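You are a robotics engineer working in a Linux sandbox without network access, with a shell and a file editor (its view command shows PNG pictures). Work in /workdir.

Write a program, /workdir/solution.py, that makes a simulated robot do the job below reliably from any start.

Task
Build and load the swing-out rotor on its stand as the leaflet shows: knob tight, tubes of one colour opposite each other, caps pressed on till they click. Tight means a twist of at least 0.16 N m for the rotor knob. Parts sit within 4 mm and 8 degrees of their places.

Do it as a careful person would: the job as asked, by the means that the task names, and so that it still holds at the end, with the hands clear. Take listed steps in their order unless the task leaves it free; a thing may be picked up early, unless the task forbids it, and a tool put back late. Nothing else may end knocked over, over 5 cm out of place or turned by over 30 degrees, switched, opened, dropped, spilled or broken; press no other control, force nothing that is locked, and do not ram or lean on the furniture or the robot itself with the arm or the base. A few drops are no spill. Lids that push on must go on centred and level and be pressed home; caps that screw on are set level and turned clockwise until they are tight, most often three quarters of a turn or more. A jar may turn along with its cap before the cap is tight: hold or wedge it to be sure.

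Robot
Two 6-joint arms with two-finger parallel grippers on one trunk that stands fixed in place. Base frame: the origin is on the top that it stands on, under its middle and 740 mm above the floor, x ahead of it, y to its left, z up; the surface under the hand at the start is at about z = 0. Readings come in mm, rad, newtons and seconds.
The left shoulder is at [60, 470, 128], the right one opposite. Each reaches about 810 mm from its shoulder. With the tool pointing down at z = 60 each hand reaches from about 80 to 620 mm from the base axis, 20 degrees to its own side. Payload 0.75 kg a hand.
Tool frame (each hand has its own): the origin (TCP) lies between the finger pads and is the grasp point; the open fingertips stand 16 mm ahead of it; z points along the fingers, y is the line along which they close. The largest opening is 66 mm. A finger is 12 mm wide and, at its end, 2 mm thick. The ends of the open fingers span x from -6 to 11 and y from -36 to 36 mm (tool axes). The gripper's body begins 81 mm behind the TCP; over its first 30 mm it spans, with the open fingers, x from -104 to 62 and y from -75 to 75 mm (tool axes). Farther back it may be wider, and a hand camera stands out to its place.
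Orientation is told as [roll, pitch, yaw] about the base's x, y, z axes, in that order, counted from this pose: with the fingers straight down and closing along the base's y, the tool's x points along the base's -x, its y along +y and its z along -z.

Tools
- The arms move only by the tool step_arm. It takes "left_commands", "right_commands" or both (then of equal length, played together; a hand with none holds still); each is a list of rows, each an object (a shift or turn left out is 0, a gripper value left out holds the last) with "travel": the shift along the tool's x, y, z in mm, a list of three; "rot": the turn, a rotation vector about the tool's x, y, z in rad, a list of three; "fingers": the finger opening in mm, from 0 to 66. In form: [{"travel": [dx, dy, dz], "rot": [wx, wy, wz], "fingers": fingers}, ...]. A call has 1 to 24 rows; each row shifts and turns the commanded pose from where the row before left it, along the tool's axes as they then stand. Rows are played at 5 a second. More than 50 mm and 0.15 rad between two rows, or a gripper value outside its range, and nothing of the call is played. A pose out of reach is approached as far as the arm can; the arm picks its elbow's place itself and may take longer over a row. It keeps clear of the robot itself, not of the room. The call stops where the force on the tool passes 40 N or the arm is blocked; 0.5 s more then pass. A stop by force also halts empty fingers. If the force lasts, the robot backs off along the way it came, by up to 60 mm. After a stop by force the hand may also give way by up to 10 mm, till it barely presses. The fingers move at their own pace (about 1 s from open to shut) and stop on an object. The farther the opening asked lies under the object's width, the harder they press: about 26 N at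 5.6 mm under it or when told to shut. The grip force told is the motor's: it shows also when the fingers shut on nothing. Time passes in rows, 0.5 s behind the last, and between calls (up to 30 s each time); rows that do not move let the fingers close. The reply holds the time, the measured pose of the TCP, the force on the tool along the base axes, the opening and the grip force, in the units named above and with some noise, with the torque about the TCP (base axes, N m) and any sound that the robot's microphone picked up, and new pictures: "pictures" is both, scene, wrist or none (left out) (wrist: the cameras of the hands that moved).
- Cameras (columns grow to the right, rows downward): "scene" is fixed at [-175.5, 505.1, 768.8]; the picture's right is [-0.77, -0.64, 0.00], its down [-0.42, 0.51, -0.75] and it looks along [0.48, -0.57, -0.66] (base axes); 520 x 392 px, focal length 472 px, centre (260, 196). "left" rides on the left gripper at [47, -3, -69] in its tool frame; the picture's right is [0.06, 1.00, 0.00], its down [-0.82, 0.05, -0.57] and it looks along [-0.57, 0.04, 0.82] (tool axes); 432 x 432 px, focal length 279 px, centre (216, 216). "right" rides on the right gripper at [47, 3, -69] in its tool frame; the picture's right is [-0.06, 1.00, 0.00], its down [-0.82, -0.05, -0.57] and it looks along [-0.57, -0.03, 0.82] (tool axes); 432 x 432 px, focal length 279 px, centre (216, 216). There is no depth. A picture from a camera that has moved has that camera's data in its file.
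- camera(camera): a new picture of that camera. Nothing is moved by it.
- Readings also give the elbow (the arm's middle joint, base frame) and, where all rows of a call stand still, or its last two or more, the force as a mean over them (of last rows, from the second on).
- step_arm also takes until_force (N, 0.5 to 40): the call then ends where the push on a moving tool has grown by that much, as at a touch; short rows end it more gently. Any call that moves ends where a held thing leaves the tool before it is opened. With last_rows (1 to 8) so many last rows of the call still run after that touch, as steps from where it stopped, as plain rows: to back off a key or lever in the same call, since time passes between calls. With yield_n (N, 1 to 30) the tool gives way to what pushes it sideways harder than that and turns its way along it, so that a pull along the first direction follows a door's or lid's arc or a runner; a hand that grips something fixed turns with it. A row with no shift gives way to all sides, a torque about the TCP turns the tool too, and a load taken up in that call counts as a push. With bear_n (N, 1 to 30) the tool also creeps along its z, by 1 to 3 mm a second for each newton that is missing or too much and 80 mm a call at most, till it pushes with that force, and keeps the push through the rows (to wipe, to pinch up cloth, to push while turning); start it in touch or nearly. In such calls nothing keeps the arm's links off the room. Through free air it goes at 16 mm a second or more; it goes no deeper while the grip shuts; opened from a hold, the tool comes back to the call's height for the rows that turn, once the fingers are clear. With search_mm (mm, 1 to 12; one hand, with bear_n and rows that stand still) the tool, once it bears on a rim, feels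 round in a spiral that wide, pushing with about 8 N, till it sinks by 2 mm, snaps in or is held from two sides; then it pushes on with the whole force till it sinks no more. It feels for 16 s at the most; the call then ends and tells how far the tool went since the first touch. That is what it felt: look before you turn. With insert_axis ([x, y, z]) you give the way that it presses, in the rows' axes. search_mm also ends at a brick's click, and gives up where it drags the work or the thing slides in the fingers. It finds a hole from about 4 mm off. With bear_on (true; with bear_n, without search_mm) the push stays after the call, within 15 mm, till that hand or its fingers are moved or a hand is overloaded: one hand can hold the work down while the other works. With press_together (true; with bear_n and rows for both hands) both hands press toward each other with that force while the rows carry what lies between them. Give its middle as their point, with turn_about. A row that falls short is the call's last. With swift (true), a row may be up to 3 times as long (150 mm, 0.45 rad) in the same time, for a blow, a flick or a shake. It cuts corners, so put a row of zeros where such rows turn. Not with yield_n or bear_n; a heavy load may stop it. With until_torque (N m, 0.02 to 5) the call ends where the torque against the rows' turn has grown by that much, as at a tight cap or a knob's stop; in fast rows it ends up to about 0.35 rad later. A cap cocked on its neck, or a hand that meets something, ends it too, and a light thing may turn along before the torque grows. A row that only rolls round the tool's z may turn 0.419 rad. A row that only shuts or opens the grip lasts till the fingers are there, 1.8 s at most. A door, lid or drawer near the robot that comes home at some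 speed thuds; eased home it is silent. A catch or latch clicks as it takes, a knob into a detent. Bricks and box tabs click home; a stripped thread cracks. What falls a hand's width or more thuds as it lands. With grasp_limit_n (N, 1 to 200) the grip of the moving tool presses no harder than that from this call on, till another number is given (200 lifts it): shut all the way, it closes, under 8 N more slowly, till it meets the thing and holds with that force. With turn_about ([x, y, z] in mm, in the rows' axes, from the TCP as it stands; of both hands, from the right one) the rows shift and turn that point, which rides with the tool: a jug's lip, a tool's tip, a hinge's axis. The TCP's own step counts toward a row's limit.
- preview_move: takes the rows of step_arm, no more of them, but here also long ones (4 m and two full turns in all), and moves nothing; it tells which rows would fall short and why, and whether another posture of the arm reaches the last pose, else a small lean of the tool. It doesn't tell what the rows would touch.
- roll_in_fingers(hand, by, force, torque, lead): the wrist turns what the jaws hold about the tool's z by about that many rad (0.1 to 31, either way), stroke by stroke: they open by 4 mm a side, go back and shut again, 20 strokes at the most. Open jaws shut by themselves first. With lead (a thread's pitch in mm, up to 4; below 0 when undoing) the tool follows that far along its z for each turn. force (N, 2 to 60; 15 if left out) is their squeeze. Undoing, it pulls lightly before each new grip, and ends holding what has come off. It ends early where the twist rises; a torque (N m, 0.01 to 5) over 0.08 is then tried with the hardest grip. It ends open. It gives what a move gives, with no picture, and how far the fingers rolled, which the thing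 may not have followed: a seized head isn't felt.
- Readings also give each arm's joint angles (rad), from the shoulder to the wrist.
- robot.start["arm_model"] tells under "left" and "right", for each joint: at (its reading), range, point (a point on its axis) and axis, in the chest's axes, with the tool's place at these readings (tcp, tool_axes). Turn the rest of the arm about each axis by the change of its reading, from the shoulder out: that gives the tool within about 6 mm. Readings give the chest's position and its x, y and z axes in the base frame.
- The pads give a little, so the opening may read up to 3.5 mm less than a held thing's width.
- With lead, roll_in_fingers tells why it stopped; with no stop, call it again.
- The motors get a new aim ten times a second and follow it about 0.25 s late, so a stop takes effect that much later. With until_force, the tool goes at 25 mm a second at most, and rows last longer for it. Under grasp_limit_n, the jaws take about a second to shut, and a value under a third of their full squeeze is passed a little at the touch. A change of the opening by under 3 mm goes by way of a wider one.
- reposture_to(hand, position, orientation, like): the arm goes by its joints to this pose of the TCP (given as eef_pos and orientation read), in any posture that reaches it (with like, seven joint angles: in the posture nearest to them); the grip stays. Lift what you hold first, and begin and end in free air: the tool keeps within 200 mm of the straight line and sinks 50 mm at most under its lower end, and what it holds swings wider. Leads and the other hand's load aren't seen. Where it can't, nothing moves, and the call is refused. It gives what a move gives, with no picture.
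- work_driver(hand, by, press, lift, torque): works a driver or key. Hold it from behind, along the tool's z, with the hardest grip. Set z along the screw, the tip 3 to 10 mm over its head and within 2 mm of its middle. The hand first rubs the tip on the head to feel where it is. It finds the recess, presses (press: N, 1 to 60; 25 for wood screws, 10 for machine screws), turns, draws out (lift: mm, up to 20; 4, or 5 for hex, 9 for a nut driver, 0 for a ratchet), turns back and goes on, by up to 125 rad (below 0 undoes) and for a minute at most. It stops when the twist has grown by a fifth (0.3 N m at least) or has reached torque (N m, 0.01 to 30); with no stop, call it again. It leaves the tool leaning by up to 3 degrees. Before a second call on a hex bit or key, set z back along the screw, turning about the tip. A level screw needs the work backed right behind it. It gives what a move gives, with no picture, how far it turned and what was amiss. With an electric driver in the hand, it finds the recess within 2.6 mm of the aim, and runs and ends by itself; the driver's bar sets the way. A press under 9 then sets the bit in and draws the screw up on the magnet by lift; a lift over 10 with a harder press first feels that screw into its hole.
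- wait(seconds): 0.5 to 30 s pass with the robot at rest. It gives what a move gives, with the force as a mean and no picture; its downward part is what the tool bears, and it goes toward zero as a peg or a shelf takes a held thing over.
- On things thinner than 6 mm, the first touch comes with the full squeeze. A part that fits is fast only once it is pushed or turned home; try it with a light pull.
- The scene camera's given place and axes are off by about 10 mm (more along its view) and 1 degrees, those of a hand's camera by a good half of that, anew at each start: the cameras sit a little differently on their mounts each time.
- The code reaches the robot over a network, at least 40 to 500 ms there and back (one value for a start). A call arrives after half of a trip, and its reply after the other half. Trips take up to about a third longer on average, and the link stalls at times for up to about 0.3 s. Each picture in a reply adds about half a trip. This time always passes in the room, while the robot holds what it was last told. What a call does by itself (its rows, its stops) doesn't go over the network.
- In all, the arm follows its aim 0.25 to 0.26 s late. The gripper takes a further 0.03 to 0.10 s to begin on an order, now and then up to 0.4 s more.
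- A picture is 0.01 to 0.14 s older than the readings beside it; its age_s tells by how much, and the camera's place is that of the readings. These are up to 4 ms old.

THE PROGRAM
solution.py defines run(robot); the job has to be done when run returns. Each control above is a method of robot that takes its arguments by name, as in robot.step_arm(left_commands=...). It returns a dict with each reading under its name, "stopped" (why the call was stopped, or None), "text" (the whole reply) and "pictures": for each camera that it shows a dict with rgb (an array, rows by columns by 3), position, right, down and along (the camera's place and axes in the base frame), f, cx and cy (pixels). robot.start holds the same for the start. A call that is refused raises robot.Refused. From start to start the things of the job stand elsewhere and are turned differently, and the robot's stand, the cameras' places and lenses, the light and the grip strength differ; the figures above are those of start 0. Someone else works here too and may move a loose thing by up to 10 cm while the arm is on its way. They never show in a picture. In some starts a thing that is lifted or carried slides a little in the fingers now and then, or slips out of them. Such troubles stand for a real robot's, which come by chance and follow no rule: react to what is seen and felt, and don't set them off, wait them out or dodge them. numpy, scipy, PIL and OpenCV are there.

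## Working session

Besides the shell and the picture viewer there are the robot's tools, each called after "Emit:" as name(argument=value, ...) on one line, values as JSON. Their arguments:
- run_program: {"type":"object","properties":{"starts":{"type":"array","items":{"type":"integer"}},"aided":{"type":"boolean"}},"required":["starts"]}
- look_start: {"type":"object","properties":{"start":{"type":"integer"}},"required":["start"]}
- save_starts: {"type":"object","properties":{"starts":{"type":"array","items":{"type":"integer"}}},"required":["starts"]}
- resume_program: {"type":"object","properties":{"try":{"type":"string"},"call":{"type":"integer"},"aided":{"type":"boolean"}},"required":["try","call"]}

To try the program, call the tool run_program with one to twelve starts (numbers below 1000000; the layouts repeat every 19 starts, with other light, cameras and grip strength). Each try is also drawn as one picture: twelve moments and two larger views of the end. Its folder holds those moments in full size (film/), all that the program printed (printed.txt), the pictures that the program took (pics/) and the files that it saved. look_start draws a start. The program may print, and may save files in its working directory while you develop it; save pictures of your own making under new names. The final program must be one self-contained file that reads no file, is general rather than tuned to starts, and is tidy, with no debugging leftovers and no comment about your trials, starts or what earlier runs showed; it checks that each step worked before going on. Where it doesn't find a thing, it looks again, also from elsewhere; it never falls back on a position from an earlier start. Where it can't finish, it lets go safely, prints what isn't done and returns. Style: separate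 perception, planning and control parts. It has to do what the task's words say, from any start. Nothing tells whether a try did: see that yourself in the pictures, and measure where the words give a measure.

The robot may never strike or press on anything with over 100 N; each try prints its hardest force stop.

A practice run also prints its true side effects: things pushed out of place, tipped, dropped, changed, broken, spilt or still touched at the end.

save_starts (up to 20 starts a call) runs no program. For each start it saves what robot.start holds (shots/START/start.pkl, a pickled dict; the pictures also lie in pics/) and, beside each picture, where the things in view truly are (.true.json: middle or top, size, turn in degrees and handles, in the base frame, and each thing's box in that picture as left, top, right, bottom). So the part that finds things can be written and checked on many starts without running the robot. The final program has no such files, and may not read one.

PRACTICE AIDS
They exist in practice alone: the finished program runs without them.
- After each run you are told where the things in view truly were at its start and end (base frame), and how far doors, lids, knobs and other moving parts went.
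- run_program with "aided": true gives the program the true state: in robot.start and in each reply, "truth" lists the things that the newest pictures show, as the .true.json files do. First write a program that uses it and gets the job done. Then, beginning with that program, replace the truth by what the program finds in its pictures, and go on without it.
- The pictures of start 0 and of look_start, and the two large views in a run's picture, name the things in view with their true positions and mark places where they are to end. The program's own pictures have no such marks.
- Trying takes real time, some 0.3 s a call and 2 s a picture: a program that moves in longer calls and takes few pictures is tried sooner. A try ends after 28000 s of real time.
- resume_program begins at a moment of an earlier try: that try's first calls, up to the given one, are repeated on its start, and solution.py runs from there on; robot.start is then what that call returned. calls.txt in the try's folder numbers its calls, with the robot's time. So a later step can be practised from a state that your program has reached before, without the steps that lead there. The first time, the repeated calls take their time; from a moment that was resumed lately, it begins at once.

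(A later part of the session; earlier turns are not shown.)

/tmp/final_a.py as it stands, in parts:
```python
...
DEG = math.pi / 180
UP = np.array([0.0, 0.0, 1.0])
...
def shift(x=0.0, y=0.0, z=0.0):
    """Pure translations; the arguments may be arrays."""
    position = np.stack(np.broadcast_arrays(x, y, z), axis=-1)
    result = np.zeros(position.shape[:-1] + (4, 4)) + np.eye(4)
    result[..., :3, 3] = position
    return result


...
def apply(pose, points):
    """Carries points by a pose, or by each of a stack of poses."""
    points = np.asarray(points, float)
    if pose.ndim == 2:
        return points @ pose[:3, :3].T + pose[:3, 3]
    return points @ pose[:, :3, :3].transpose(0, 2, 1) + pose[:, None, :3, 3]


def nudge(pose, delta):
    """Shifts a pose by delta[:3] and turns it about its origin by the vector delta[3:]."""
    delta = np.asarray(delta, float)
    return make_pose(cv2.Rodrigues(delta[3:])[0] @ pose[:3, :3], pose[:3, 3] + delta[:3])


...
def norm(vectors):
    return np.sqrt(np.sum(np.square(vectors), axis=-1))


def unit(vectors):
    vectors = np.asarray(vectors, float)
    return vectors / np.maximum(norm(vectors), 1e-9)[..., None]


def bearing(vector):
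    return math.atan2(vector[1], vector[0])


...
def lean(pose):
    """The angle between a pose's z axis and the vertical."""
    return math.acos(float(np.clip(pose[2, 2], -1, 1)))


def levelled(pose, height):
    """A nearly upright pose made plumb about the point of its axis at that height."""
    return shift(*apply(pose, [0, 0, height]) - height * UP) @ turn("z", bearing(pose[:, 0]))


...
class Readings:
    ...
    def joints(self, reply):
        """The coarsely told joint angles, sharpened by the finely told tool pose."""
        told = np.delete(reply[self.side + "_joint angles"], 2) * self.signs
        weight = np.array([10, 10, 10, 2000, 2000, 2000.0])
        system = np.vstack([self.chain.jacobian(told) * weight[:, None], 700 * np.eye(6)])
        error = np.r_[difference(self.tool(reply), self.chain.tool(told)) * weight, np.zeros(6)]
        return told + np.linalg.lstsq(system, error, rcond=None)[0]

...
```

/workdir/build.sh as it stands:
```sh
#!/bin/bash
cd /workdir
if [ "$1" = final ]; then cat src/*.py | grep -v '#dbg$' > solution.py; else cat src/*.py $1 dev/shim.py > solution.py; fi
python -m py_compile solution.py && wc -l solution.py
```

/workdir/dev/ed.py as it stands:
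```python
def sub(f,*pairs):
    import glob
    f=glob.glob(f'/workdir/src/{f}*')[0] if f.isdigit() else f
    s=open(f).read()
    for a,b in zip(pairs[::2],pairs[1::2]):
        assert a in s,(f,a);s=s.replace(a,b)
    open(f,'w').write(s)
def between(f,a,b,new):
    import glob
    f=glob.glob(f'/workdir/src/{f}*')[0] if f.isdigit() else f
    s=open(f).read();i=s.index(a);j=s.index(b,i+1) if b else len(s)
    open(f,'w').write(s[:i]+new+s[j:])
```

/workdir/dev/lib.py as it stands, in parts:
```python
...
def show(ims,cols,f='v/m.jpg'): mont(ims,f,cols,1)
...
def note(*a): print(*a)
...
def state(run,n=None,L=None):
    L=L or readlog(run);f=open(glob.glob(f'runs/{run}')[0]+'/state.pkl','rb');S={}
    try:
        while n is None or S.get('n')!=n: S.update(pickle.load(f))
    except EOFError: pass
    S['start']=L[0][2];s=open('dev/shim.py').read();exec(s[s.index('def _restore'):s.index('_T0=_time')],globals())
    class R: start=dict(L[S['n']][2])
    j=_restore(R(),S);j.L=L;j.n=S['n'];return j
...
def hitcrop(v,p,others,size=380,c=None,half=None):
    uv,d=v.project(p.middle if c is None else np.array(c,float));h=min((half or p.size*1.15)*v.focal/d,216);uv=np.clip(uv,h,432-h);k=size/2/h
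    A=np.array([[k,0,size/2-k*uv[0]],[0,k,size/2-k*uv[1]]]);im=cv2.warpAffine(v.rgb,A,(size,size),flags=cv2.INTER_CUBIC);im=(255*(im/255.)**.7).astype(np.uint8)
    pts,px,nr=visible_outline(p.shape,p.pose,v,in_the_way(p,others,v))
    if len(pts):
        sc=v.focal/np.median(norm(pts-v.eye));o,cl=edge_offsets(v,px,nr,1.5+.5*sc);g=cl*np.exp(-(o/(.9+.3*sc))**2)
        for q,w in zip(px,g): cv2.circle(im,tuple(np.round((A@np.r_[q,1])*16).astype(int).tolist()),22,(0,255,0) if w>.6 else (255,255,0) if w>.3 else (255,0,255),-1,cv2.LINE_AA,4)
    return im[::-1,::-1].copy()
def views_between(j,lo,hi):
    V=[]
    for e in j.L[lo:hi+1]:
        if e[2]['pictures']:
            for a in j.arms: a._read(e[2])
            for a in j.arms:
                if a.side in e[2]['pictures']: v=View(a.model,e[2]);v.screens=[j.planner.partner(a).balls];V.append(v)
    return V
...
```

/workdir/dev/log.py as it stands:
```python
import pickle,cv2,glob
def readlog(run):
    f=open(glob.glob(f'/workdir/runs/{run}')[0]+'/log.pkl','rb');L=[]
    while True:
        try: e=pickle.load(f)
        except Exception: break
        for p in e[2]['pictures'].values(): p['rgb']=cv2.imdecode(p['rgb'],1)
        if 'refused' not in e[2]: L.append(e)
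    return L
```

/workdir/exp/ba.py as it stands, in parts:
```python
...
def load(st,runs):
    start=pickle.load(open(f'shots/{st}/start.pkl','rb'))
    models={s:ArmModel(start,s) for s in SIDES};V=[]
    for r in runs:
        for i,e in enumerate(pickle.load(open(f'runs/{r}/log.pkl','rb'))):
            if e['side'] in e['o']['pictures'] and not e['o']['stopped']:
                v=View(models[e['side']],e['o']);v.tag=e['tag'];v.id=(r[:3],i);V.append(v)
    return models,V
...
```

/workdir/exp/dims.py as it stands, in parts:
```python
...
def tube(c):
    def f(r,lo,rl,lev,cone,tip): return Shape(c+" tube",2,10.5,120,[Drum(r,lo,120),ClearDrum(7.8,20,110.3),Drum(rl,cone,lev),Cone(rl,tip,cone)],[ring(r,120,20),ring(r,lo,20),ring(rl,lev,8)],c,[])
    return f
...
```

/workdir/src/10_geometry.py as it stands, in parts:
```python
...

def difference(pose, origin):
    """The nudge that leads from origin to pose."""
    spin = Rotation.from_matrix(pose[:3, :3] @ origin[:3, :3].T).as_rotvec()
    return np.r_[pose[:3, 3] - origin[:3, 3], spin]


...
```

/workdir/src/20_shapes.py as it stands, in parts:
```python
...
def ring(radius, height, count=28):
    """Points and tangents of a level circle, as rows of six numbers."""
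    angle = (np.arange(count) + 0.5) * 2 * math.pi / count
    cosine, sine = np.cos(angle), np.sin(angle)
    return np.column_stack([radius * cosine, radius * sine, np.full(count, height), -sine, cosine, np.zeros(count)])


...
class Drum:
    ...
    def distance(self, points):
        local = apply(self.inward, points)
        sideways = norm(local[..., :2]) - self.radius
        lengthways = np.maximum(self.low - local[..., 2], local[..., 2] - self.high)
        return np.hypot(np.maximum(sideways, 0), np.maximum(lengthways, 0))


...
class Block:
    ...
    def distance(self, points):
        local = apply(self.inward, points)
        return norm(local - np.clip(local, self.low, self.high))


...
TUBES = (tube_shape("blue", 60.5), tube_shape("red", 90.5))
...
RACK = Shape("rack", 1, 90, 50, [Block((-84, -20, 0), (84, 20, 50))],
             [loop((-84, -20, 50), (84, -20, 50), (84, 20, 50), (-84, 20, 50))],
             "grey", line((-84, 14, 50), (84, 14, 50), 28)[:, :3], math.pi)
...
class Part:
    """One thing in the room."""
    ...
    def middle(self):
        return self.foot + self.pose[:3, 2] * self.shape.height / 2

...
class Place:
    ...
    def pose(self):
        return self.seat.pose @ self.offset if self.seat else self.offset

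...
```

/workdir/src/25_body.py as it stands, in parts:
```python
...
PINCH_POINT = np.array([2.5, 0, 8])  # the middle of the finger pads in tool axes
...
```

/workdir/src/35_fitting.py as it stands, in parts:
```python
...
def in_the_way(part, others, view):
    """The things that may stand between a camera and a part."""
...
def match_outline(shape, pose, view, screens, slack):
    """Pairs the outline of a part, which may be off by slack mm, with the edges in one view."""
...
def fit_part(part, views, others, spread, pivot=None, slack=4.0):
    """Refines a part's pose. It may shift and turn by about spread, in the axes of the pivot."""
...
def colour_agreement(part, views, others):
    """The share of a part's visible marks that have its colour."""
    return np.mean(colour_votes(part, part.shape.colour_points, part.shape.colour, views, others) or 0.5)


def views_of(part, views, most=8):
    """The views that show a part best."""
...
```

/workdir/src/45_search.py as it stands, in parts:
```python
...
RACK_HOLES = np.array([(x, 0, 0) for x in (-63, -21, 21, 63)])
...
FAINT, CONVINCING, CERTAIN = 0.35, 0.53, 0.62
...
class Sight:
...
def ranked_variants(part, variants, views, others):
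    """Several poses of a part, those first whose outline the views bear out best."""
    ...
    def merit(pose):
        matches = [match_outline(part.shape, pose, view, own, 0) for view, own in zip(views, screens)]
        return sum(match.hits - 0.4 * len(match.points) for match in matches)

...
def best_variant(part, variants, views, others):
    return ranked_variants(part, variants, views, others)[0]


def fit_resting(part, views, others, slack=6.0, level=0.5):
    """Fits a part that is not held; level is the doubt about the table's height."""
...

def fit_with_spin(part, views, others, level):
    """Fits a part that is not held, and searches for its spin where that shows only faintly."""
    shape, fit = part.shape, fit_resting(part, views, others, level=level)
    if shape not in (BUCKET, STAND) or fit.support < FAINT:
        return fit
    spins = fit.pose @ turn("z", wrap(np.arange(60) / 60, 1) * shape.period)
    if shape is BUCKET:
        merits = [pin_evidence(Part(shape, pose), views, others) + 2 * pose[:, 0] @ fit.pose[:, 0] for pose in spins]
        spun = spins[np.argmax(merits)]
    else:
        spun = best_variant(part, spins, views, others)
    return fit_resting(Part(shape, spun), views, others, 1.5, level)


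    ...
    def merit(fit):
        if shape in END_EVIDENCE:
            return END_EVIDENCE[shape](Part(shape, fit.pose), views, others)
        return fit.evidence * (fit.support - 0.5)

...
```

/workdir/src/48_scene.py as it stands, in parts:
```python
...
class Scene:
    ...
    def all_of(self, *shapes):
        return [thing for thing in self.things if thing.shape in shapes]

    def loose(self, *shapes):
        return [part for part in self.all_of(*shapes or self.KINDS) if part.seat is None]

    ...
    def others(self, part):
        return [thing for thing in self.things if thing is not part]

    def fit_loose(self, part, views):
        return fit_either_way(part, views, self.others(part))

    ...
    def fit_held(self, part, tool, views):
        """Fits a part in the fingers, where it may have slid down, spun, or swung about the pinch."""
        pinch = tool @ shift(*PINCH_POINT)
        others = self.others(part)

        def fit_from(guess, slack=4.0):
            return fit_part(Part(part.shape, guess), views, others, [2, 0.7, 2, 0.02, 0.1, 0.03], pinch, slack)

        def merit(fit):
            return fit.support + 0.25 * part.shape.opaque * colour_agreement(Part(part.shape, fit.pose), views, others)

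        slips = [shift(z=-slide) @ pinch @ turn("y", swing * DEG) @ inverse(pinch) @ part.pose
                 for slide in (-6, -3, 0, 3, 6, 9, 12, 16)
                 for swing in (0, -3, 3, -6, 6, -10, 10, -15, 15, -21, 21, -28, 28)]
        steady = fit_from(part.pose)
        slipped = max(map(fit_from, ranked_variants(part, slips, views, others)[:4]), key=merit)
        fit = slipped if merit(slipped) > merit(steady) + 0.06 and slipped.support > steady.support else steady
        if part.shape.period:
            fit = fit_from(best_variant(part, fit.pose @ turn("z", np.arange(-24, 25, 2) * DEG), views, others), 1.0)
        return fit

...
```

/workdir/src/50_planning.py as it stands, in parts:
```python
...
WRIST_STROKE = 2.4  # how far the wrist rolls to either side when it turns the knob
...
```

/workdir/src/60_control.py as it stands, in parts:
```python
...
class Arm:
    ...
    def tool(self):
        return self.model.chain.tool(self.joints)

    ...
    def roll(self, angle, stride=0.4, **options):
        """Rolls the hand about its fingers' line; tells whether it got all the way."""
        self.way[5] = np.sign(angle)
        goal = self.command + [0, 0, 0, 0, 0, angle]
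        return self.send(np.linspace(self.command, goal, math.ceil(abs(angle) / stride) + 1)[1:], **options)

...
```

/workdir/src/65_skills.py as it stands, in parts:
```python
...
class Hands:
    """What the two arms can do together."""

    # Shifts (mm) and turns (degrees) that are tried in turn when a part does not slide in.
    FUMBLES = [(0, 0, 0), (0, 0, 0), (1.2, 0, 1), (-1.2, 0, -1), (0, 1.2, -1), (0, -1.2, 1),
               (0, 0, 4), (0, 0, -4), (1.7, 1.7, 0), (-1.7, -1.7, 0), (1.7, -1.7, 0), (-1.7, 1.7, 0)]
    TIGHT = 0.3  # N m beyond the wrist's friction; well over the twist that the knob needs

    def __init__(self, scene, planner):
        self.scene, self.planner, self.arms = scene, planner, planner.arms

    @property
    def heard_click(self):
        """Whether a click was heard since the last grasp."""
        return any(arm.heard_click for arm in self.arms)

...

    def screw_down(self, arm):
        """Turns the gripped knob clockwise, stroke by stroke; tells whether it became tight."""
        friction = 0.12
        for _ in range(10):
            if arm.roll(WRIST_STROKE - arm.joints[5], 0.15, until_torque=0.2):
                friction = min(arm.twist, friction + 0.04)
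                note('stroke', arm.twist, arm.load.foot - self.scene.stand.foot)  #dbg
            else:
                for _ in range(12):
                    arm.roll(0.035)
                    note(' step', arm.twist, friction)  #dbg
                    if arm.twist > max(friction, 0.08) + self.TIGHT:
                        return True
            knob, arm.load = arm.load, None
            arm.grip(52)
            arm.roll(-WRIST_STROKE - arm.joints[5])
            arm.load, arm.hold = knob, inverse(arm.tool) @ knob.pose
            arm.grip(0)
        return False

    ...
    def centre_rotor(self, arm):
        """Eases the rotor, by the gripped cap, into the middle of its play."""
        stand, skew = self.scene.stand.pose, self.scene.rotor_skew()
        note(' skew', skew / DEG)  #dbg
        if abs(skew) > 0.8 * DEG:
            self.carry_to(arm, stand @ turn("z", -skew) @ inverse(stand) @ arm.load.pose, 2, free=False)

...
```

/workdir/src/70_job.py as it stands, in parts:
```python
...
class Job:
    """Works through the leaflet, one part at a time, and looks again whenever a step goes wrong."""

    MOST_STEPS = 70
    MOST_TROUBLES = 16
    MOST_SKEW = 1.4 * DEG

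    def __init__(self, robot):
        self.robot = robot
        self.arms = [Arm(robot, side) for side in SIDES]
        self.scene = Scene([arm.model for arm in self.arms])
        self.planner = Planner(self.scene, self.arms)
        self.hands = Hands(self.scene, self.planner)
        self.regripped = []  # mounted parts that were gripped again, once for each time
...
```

View /workdir/v/m.jpg

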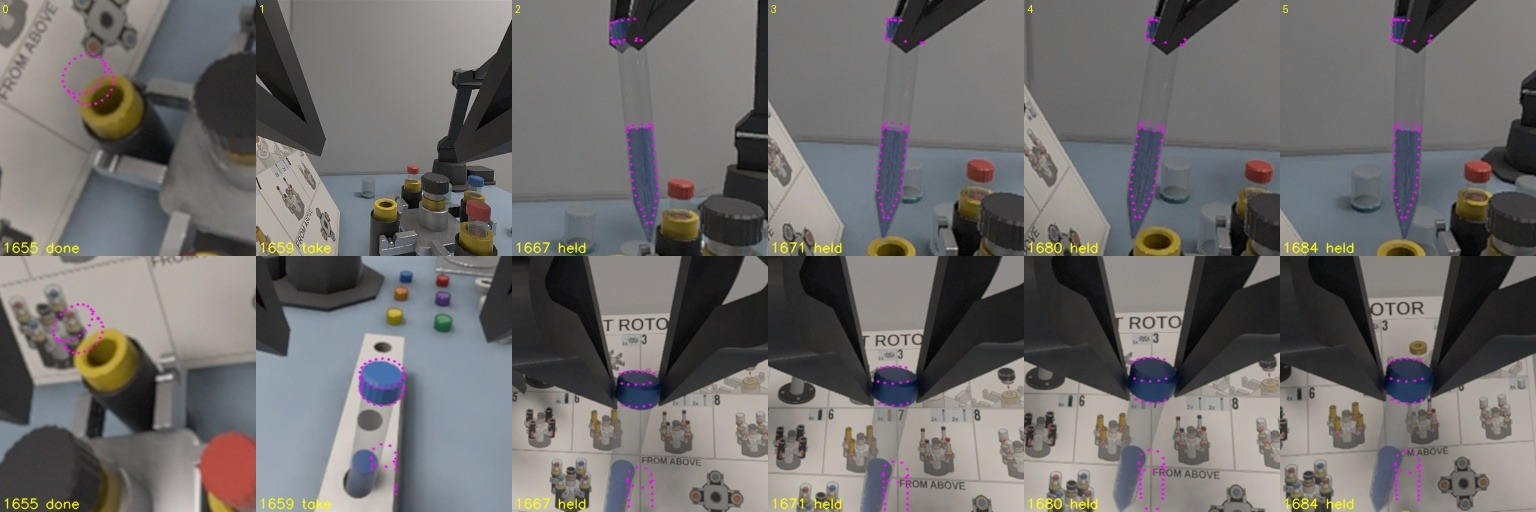

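```bash
cd /workdir && cat dev/heldbench.py; cp -r src bak/src_023; cat > /tmp/t3.py <<'E'
exec(open('/workdir/dev/ed.py').read())
between('48','        slips = [shift(z=-slide)','        if part.shape.period:\n            fit = fit_from','''        def improved(fit, guesses, most):
            rival = max(map(fit_from, ranked_variants(part, guesses, views, others)[:most]), key=merit)
            return rival if merit(rival) > merit(fit) + 0.06 and rival.support > fit.support else fit

        slips = [shift(z=-slide) @ swung(part.pose, pinch[:3, 3], swing * DEG * pinch[:3, 1])
                 for slide in (-6, -3, 0, 3, 6, 9, 12, 16)
                 for swing in (0, -3, 3, -6, 6, -10, 10, -15, 15, -21, 21, -28, 28)]
        fit = improved(fit_from(part.pose), slips, 4)
        if part.shape in TUBES:
            across = unit(np.cross(pinch[:3, 1], fit.pose[:3, 2]))
            fit = improved(fit, [swung(fit.pose, pinch[:3, 3], cant * DEG * across) for cant in range(-12, 13, 2)], 2)
''')
sub('48','''"""Fits a part in the fingers, where it may have slid down, spun, or swung about the pinch."""''','''"""Fits a part in the fingers, where it may have slid down, spun, canted, or swung about the pinch."""''')
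sub('10','''def difference(pose, origin):''','''def swung(pose, pivot, spin):
    """A pose turned about a point by a rotation vector."""
    return nudge(shift(*pivot), np.r_[0, 0, 0, spin]) @ shift(*-pivot) @ pose


def difference(pose, origin):''')
sub('45','''    """Fits a part that is not held, and searches for its spin where that shows only faintly."""
    shape, fit = part.shape, fit_resting(part, views, others, level=level)
''','''    """Fits a part that is not held, and searches for its spin or lean where that shows only faintly."""
    shape, fit = part.shape, fit_resting(part, views, others, level=level)
    if shape in TUBES and part.posture == "upright" and fit.support > FAINT:
        rival = fit_leaning(Part(shape, fit.pose), views, others, level)
        return rival if rival.support > fit.support + 0.06 else fit
''','''def fit_with_spin(part''','''def fit_leaning(tube, views, others, level):
    """Fits a tube whose lid has been found, and which may lean any way in its hole."""
    plumb = levelled(tube.pose, tube.shape.height)
    spins = np.vstack([ring(angle * DEG, 0, 2 * angle) for angle in (3, 6, 9)])[:, :3]
    guess = best_variant(tube, [swung(plumb, tube.top, spin) for spin in spins], views, others)
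    return fit_resting(Part(tube.shape, guess), views, others, 3, level)


def fit_with_spin(part''')
sub('65','''    TIGHT = 0.3  # N m beyond the wrist's friction; well over the twist that the knob needs
''','''    # Twists in N m beyond the wrist's friction: well over what the knob needs, and the end of its thread.
    TIGHT, DEAD_STOP = 0.25, 0.4
''')
between('65','    def screw_down(self, arm):','            knob, arm.load = arm.load, None','''    def tighten(self, arm, friction):
        """Turns the seated knob on in small steps until it stops; tells whether it took enough twist."""
        twists = [0.0]
        while len(twists) < 20 and twists[-1] < self.DEAD_STOP:
            arm.roll(0.025)
            twists.append(arm.twist - friction)
            note(' step', arm.twist, friction)  #dbg
        return max(twists) > self.TIGHT

    def screw_down(self, arm):
        """Turns the gripped knob clockwise, stroke by stroke; tells whether it became tight."""
        friction = 0.12
        for _ in range(10):
            if arm.roll(WRIST_STROKE - arm.joints[5], 0.15, until_torque=0.2):
                friction = np.clip(arm.twist, 0.08, friction + 0.04)
                note('stroke', arm.twist, arm.load.foot - self.scene.stand.foot)  #dbg
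            elif self.tighten(arm, friction):
                return True
''')
sub('65','abs(skew) > 0.8 * DEG','abs(skew) > 0.7 * DEG')
sub('70','MOST_SKEW = 1.4 * DEG','MOST_SKEW = 1.1 * DEG')
E
python /tmp/t3.py; cat > /tmp/h.py <<'E'
exec(open('/workdir/dev/lib.py').read())
run='023_start94';L=readlog(run)
for n in (1667,1671,1680,1684):
    j=state(run,n-1,L);a=[a for a in j.arms if a.load][0];V=views_between(j,n-1,n)
    f=j.scene.fit_held(a.load,a.tool,V);T=[t for t in L[n][2]['truth']+L[n-1][2]['truth'] if 'blue' in t['name'] and t['centre'][2]>100]
    print(n,f.support,Part(a.load.shape,f.pose).middle,lean(f.pose)/DEG,[(t['centre'],t['tilt']) for t in T[:1]])
j=state(run,1658,L);p=j.scene.loose(*TUBES)[0]
for V in (views_between(j,1659,1659),views_of(p,views_between(j,1580,1655))):
    f=j.scene.fit_loose(p,V);print(f.support,Part(p.shape,f.pose).middle,lean(f.pose)/DEG,[ (r.foot,bearing(r.pose[:,0])/DEG) for r in j.scene.all_of(RACK)])
print([(t['name'],t['centre'],t['yaw']) for e in L[1600:1660] for t in (e[2].get('truth') or []) if 'rack' in t['name']][:1])
E
OMP_NUM_THREADS=1 python /tmp/h.py
```

```text
exec(open('/workdir/dev/lib.py').read())
def one(run):
    L=readlog(run);out=[]
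    for n,k in events(run,sys.argv[1]):
        j=state(run,n-1,L);a=[a for a in j.arms if a.load][0];p=a.load;V=views_at(j,n-1,n);f=j.scene.fit_held(p,a.tool,V);h=HANDLING[p.shape].pinches[0]
        d=difference(inverse(a.tool)@f.pose@shift(z=h),a.hold@shift(z=h))*U6
        out.append(f"{'|' if k==0 else ''}{f.support*100:.0f}"+(f"[{n} {d.round().astype(int)}]" if norm(d[:3])>3 or norm(d[3:])>3.5 else ''))
    print(run,' '.join(out),flush=True)
from multiprocessing import Pool
Pool(2,maxtasksperchild=1).map(one,[os.path.basename(d) for p in sys.argv[2:] for d in sorted(glob.glob('runs/'+p))],1)
1667 0.4927879445545505 [411.97 -83.04 203.65] 8.986536620067765 [([414.0, -74.0, 204.0], 12)]
1671 0.5936714256936891 [420.38 -77.88 203.23] 6.428383131056695 [([420.0, -74.0, 204.0], 12)]
1680 0.6485474093597938 [425.81 -72.14 204.06] 14.726153613398056 [([425.0, -75.0, 204.0], 14)]
1684 0.5199352576489741 [420.33 -84.63 205.01] 12.154026893821396 [([421.0, -87.0, 205.0], 11)]
0.6361872471668754 [229.95 120.73  64.07] 9.268931198676617 [(array([212.94, 182.28,   0.34]), 94.16643358195715)]
0.6340643737639453 [229.95 130.2   63.47] 4.418495737277812 [(array([212.94, 182.28,   0.34]), 94.16643358195715)]
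[]
```

```bash
cd /workdir && cat > /tmp/t4.py <<'E'
exec(open('/workdir/dev/ed.py').read())
between('48','        def improved(fit, guesses, most):','        if part.shape.period:\n            fit = fit_from','''        def slips(pose):
            return [shift(z=-slide) @ swung(pose, pinch[:3, 3], swing * DEG * pinch[:3, 1])
                    for slide in (-6, -3, 0, 3, 6, 9, 12, 16)
                    for swing in (0, -3, 3, -6, 6, -10, 10, -15, 15, -21, 21, -28, 28)]

        def cants(pose):
            across = unit(np.cross(pinch[:3, 1], pose[:3, 2]))
            return [shift(z=-slide) @ swung(pose, pinch[:3, 3], cant * DEG * across)
                    for slide in (0, 3) for cant in range(-12, 13)]

        fit = fit_from(part.pose)
        for guesses in (slips, cants, slips) if part.shape in TUBES else (slips,):
            rival = max(map(fit_from, ranked_variants(part, guesses(fit.pose), views, others)[:4]), key=merit)
            if merit(rival) > merit(fit) + 0.06 and rival.support > fit.support:
                fit = rival
''')
between('45','def fit_leaning','def fit_with_spin','''def fit_leaning(tube, rack, views, others, level):
    """Fits a tube whose lid has been found, and which leans in the nearest hole of the rack."""
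    holes = apply(rack.pose, RACK_HOLES + RACK.height * UP)
    axis = unit(tube.top - holes[norm(holes - tube.top).argmin()])
    guess = swung(tube.pose, tube.top, np.cross(tube.pose[:3, 2], axis))
    return fit_resting(Part(tube.shape, guess), views, others, 3, level)


''')
sub('45','''    if shape in TUBES and part.posture == "upright" and fit.support > FAINT:
        rival = fit_leaning(Part(shape, fit.pose), views, others, level)
''','''    racks = [thing for thing in others if thing.shape is RACK and thing.distance(part.foot) < 5]
    if shape in TUBES and part.posture == "upright" and racks:
        rival = fit_leaning(Part(shape, fit.pose), racks[0], views, others, level)
''')
E
python /tmp/t4.py; OMP_NUM_THREADS=1 python /tmp/h.py;  OMP_NUM_THREADS=1 timeout 500 python dev/heldbench.py '(red|blue)' '022*' '023_start10*'
```

```text
1667 0.47854182601851647 [411.97 -83.74 203.36] 9.676041377561512 [([414.0, -74.0, 204.0], 12)]
1671 0.4829235411580332 [420.39 -81.95 201.18] 3.7707839460866532 [([420.0, -74.0, 204.0], 12)]
1680 0.5182615618986278 [425.79 -83.8  202.59] 6.805330244211668 [([425.0, -75.0, 204.0], 14)]
1684 0.6640988925595127 [421.75 -85.85 204.43] 10.933645067420537 [([421.0, -87.0, 205.0], 11)]
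0.7385677799076359 [219.43 122.53  62.85] 9.561953509959231 [(array([212.94, 182.28,   0.34]), 94.16643358195715)]
0.7910694801619769 [219.75 121.88  63.73] 9.305423648076424 [(array([212.94, 182.28,   0.34]), 94.16643358195715)]
[]
022_start84 |71 75 |76 70 |76 73 |73 67
022_start83 |74 61 |47 52[523 [-2  0  1  0  5  0]] |73 71 |72 76 |78 76
022_start85 |64 56[555 [ 1  0 -1  0 10  0]] |79 69 |80 68 |72 71
022_start86 |69 54 |66 50 |60 67[512 [ 1 -1 -1 -6  2  2]] |79 55
022_start87 |72 65 |66 61[487 [ 0 -1 -1  0  6  0]] |64 54 |71 72
022_start88 |71 61 |65 64 |72 77 |80 66
022_start89 |74 60 |76 56 |78 55 |63 51
022_start90 |71 78 |68 60 |74 76 |80 66
022_start91 |71 58 |67 65 |78 69 |74 76[530 [ 0  0  0  5  1 -1]]
022_start92 |75 65 |55 59[535 [ -2   0  19   0 -16   0]] |76 67 |63 56[587 [ 1  0 -1  0  4  0]] |59 56
023_start100 |73 60 |74 66 |73 73 |77 68
023_start101 |64 67 |77 73 |75 70 |71 73
023_start104 |75 |71 62[949 [ 1  0 -2  0  7  0]] |73 74 |85 80
```

```bash
cd /workdir && cat > /tmp/h2.py <<'E'
exec(open('/workdir/dev/lib.py').read())
run='023_start94';L=readlog(run);ims=[]
for n in (1667,1671,1680):
    j=state(run,n-1,L);a=[a for a in j.arms if a.load][0];V=views_between(j,n-1,n);p=a.load;O=j.scene.others(p)
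    f=j.scene.fit_held(p,a.tool,V);pinch=a.tool@shift(*PINCH_POINT);across=unit(np.cross(pinch[:3,1],f.pose[:3,2]));out=[];best=None
    for c in range(-12,13,3):
        g=swung(f.pose,pinch[:3,3],c*DEG*across);m=[match_outline(p.shape,g,v,in_the_way(p,O,v),0) for v in V]
        r=fit_part(Part(p.shape,g),V,O,[2,.7,2,.02,.1,.03],pinch,4);ca=colour_agreement(Part(p.shape,r.pose),V,O)
        out.append(f'{c}:{sum(x.hits-.4*len(x.points) for x in m):.0f}/{r.support:.2f}/{ca:.1f}/{Part(p.shape,r.pose).middle[1]:.0f}')
        if best is None or r.support>best.support: best=r
    print(n,round(f.support,2),*out)
    ims+=[hitcrop(v,Part(p.shape,best.pose),O,300) for v in V]
show(ims,6)
E
OMP_NUM_THREADS=1 python /tmp/h2.py
```

```text
1667 0.48 -12:-11/0.32/0.8/-94 -9:-13/0.29/1.0/-91 -6:-1/0.42/1.0/-89 -3:-2/0.46/1.0/-86 0:7/0.48/1.0/-83 3:-2/0.48/0.9/-80 6:-1/0.42/1.0/-78 9:1/0.45/1.0/-76 12:2/0.53/1.0/-72
1671 0.48 -12:-3/0.43/1.0/-94 -9:-2/0.42/1.0/-90 -6:3/0.45/1.0/-88 -3:1/0.48/1.0/-85 0:7/0.46/1.0/-81 3:5/0.52/1.0/-78 6:-3/0.54/1.0/-76 9:-4/0.72/1.0/-73 12:-4/0.49/1.0/-72
1680 0.52 -12:0/0.41/0.8/-95 -9:-1/0.40/0.7/-92 -6:1/0.43/0.7/-89 -3:3/0.46/0.7/-87 0:11/0.52/0.7/-84 3:7/0.51/0.7/-81 6:5/0.56/0.7/-78 9:2/0.58/0.8/-74 12:11/0.49/0.7/-73
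```

View /workdir/v/m.jpg

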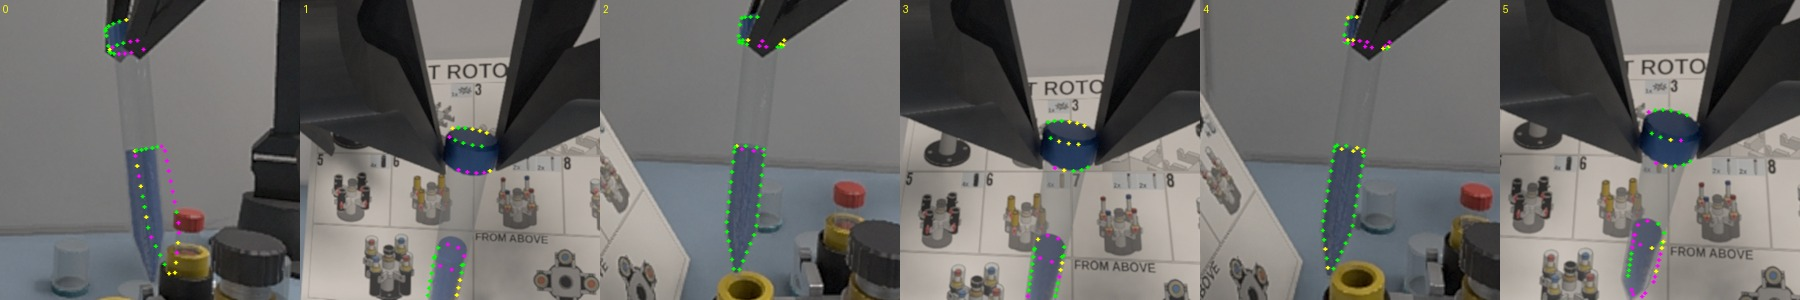

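```bash
cd /workdir && cat > /tmp/t5.py <<'E'
exec(open('/workdir/dev/ed.py').read())
between('48','        def slips(pose):','        if part.shape.period:\n            fit = fit_from','''        def best_slip(pose):
            slips = [shift(z=-slide) @ swung(pose, pinch[:3, 3], swing * DEG * pinch[:3, 1])
                     for slide in (-6, -3, 0, 3, 6, 9, 12, 16)
                     for swing in (0, -3, 3, -6, 6, -10, 10, -15, 15, -21, 21, -28, 28)]
            return max(map(fit_from, ranked_variants(part, slips, views, others)[:4]), key=merit)

        def clearly_better(rival, fit):
            return rival if merit(rival) > merit(fit) + 0.06 and rival.support > fit.support else fit

        fit = clearly_better(best_slip(part.pose), fit_from(part.pose))
        if part.shape in TUBES and fit.support < CERTAIN and fit.evidence > 60:
            cants = np.outer([-9, -5, 5, 9], DEG * unit(np.cross(pinch[:3, 1], part.pose[:3, 2])))
            canted = [best_slip(swung(part.pose, pinch[:3, 3], cant)) for cant in cants]
            fit = clearly_better(fit_from(max(canted, key=merit).pose), fit)
''')
E
python /tmp/t5.py; OMP_NUM_THREADS=1 python /tmp/h.py;  OMP_NUM_THREADS=1 timeout 500 python dev/heldbench.py '(red|blue)' '022*' '023_start10*'
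```

```text
1667 0.7367127257905628 [415.3  -72.32 203.87] 11.988171346266114 [([414.0, -74.0, 204.0], 12)]
1671 0.7255741669570179 [420.48 -72.27 204.15] 12.473794038784902 [([420.0, -74.0, 204.0], 12)]
1680 0.6975573681766823 [425.93 -73.05 203.76] 13.92178446447861 [([425.0, -75.0, 204.0], 14)]
1684 0.6822999366503419 [421.72 -85.64 204.54] 10.908769676284509 [([421.0, -87.0, 205.0], 11)]
0.7385677799076359 [219.43 122.53  62.85] 9.561953509959231 [(array([212.94, 182.28,   0.34]), 94.16643358195715)]
0.7910694801619769 [219.75 121.88  63.73] 9.305423648076424 [(array([212.94, 182.28,   0.34]), 94.16643358195715)]
[]
022_start84 |71 75 |76 70 |76 73 |73 67
022_start83 |74 61 |47 52[523 [-2  0  1  0  5  0]] |73 71 |72 76 |78 76
022_start85 |64 51[555 [ 0  0  0  0 10  0]] |79 69 |80 68 |72 71
022_start86 |69 54 |66 50 |60 58 |79 55
022_start87 |72 65 |66 55[487 [ 0  0 -1  0  4  0]] |64 54 |71 72
022_start88 |71 61 |65 64 |72 77 |80 66
022_start89 |74 60 |76 56 |78 55 |63 51
022_start90 |71 78 |68 60 |74 76 |80 66
022_start91 |71 58 |67 65 |78 69 |74 70
023_start100 |73 60 |74 66 |73 73 |77 68
022_start92 |75 65 |55 55[535 [ 3  0 15  0 -5  0]] |76 66 |63 56[587 [ 1  0 -1  0  4  0]] |59 56
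023_start101 |64 67 |77 73 |75 70 |71 73
023_start104 |75 |71 53 |73 74 |85 80
```

```bash
cd /workdir
./build.sh final && awk 'length>120' solution.py; grep -n -i -e dbg -e 'note(' -e 'snap(' -e 'open(' -e truth solution.py; python - <<'E'
import re
s=open('/workdir/solution.py').read()
print('3+ blank lines:',len(re.findall(r'\n\n\n\n',s)),'tail:',repr(s[-60:]))
E
cp -r src bak/src_024
```

```text
2795 solution.py
3+ blank lines: 0 tail: 'in(undone) if undone else "The rotor is built and loaded.")\n'
```

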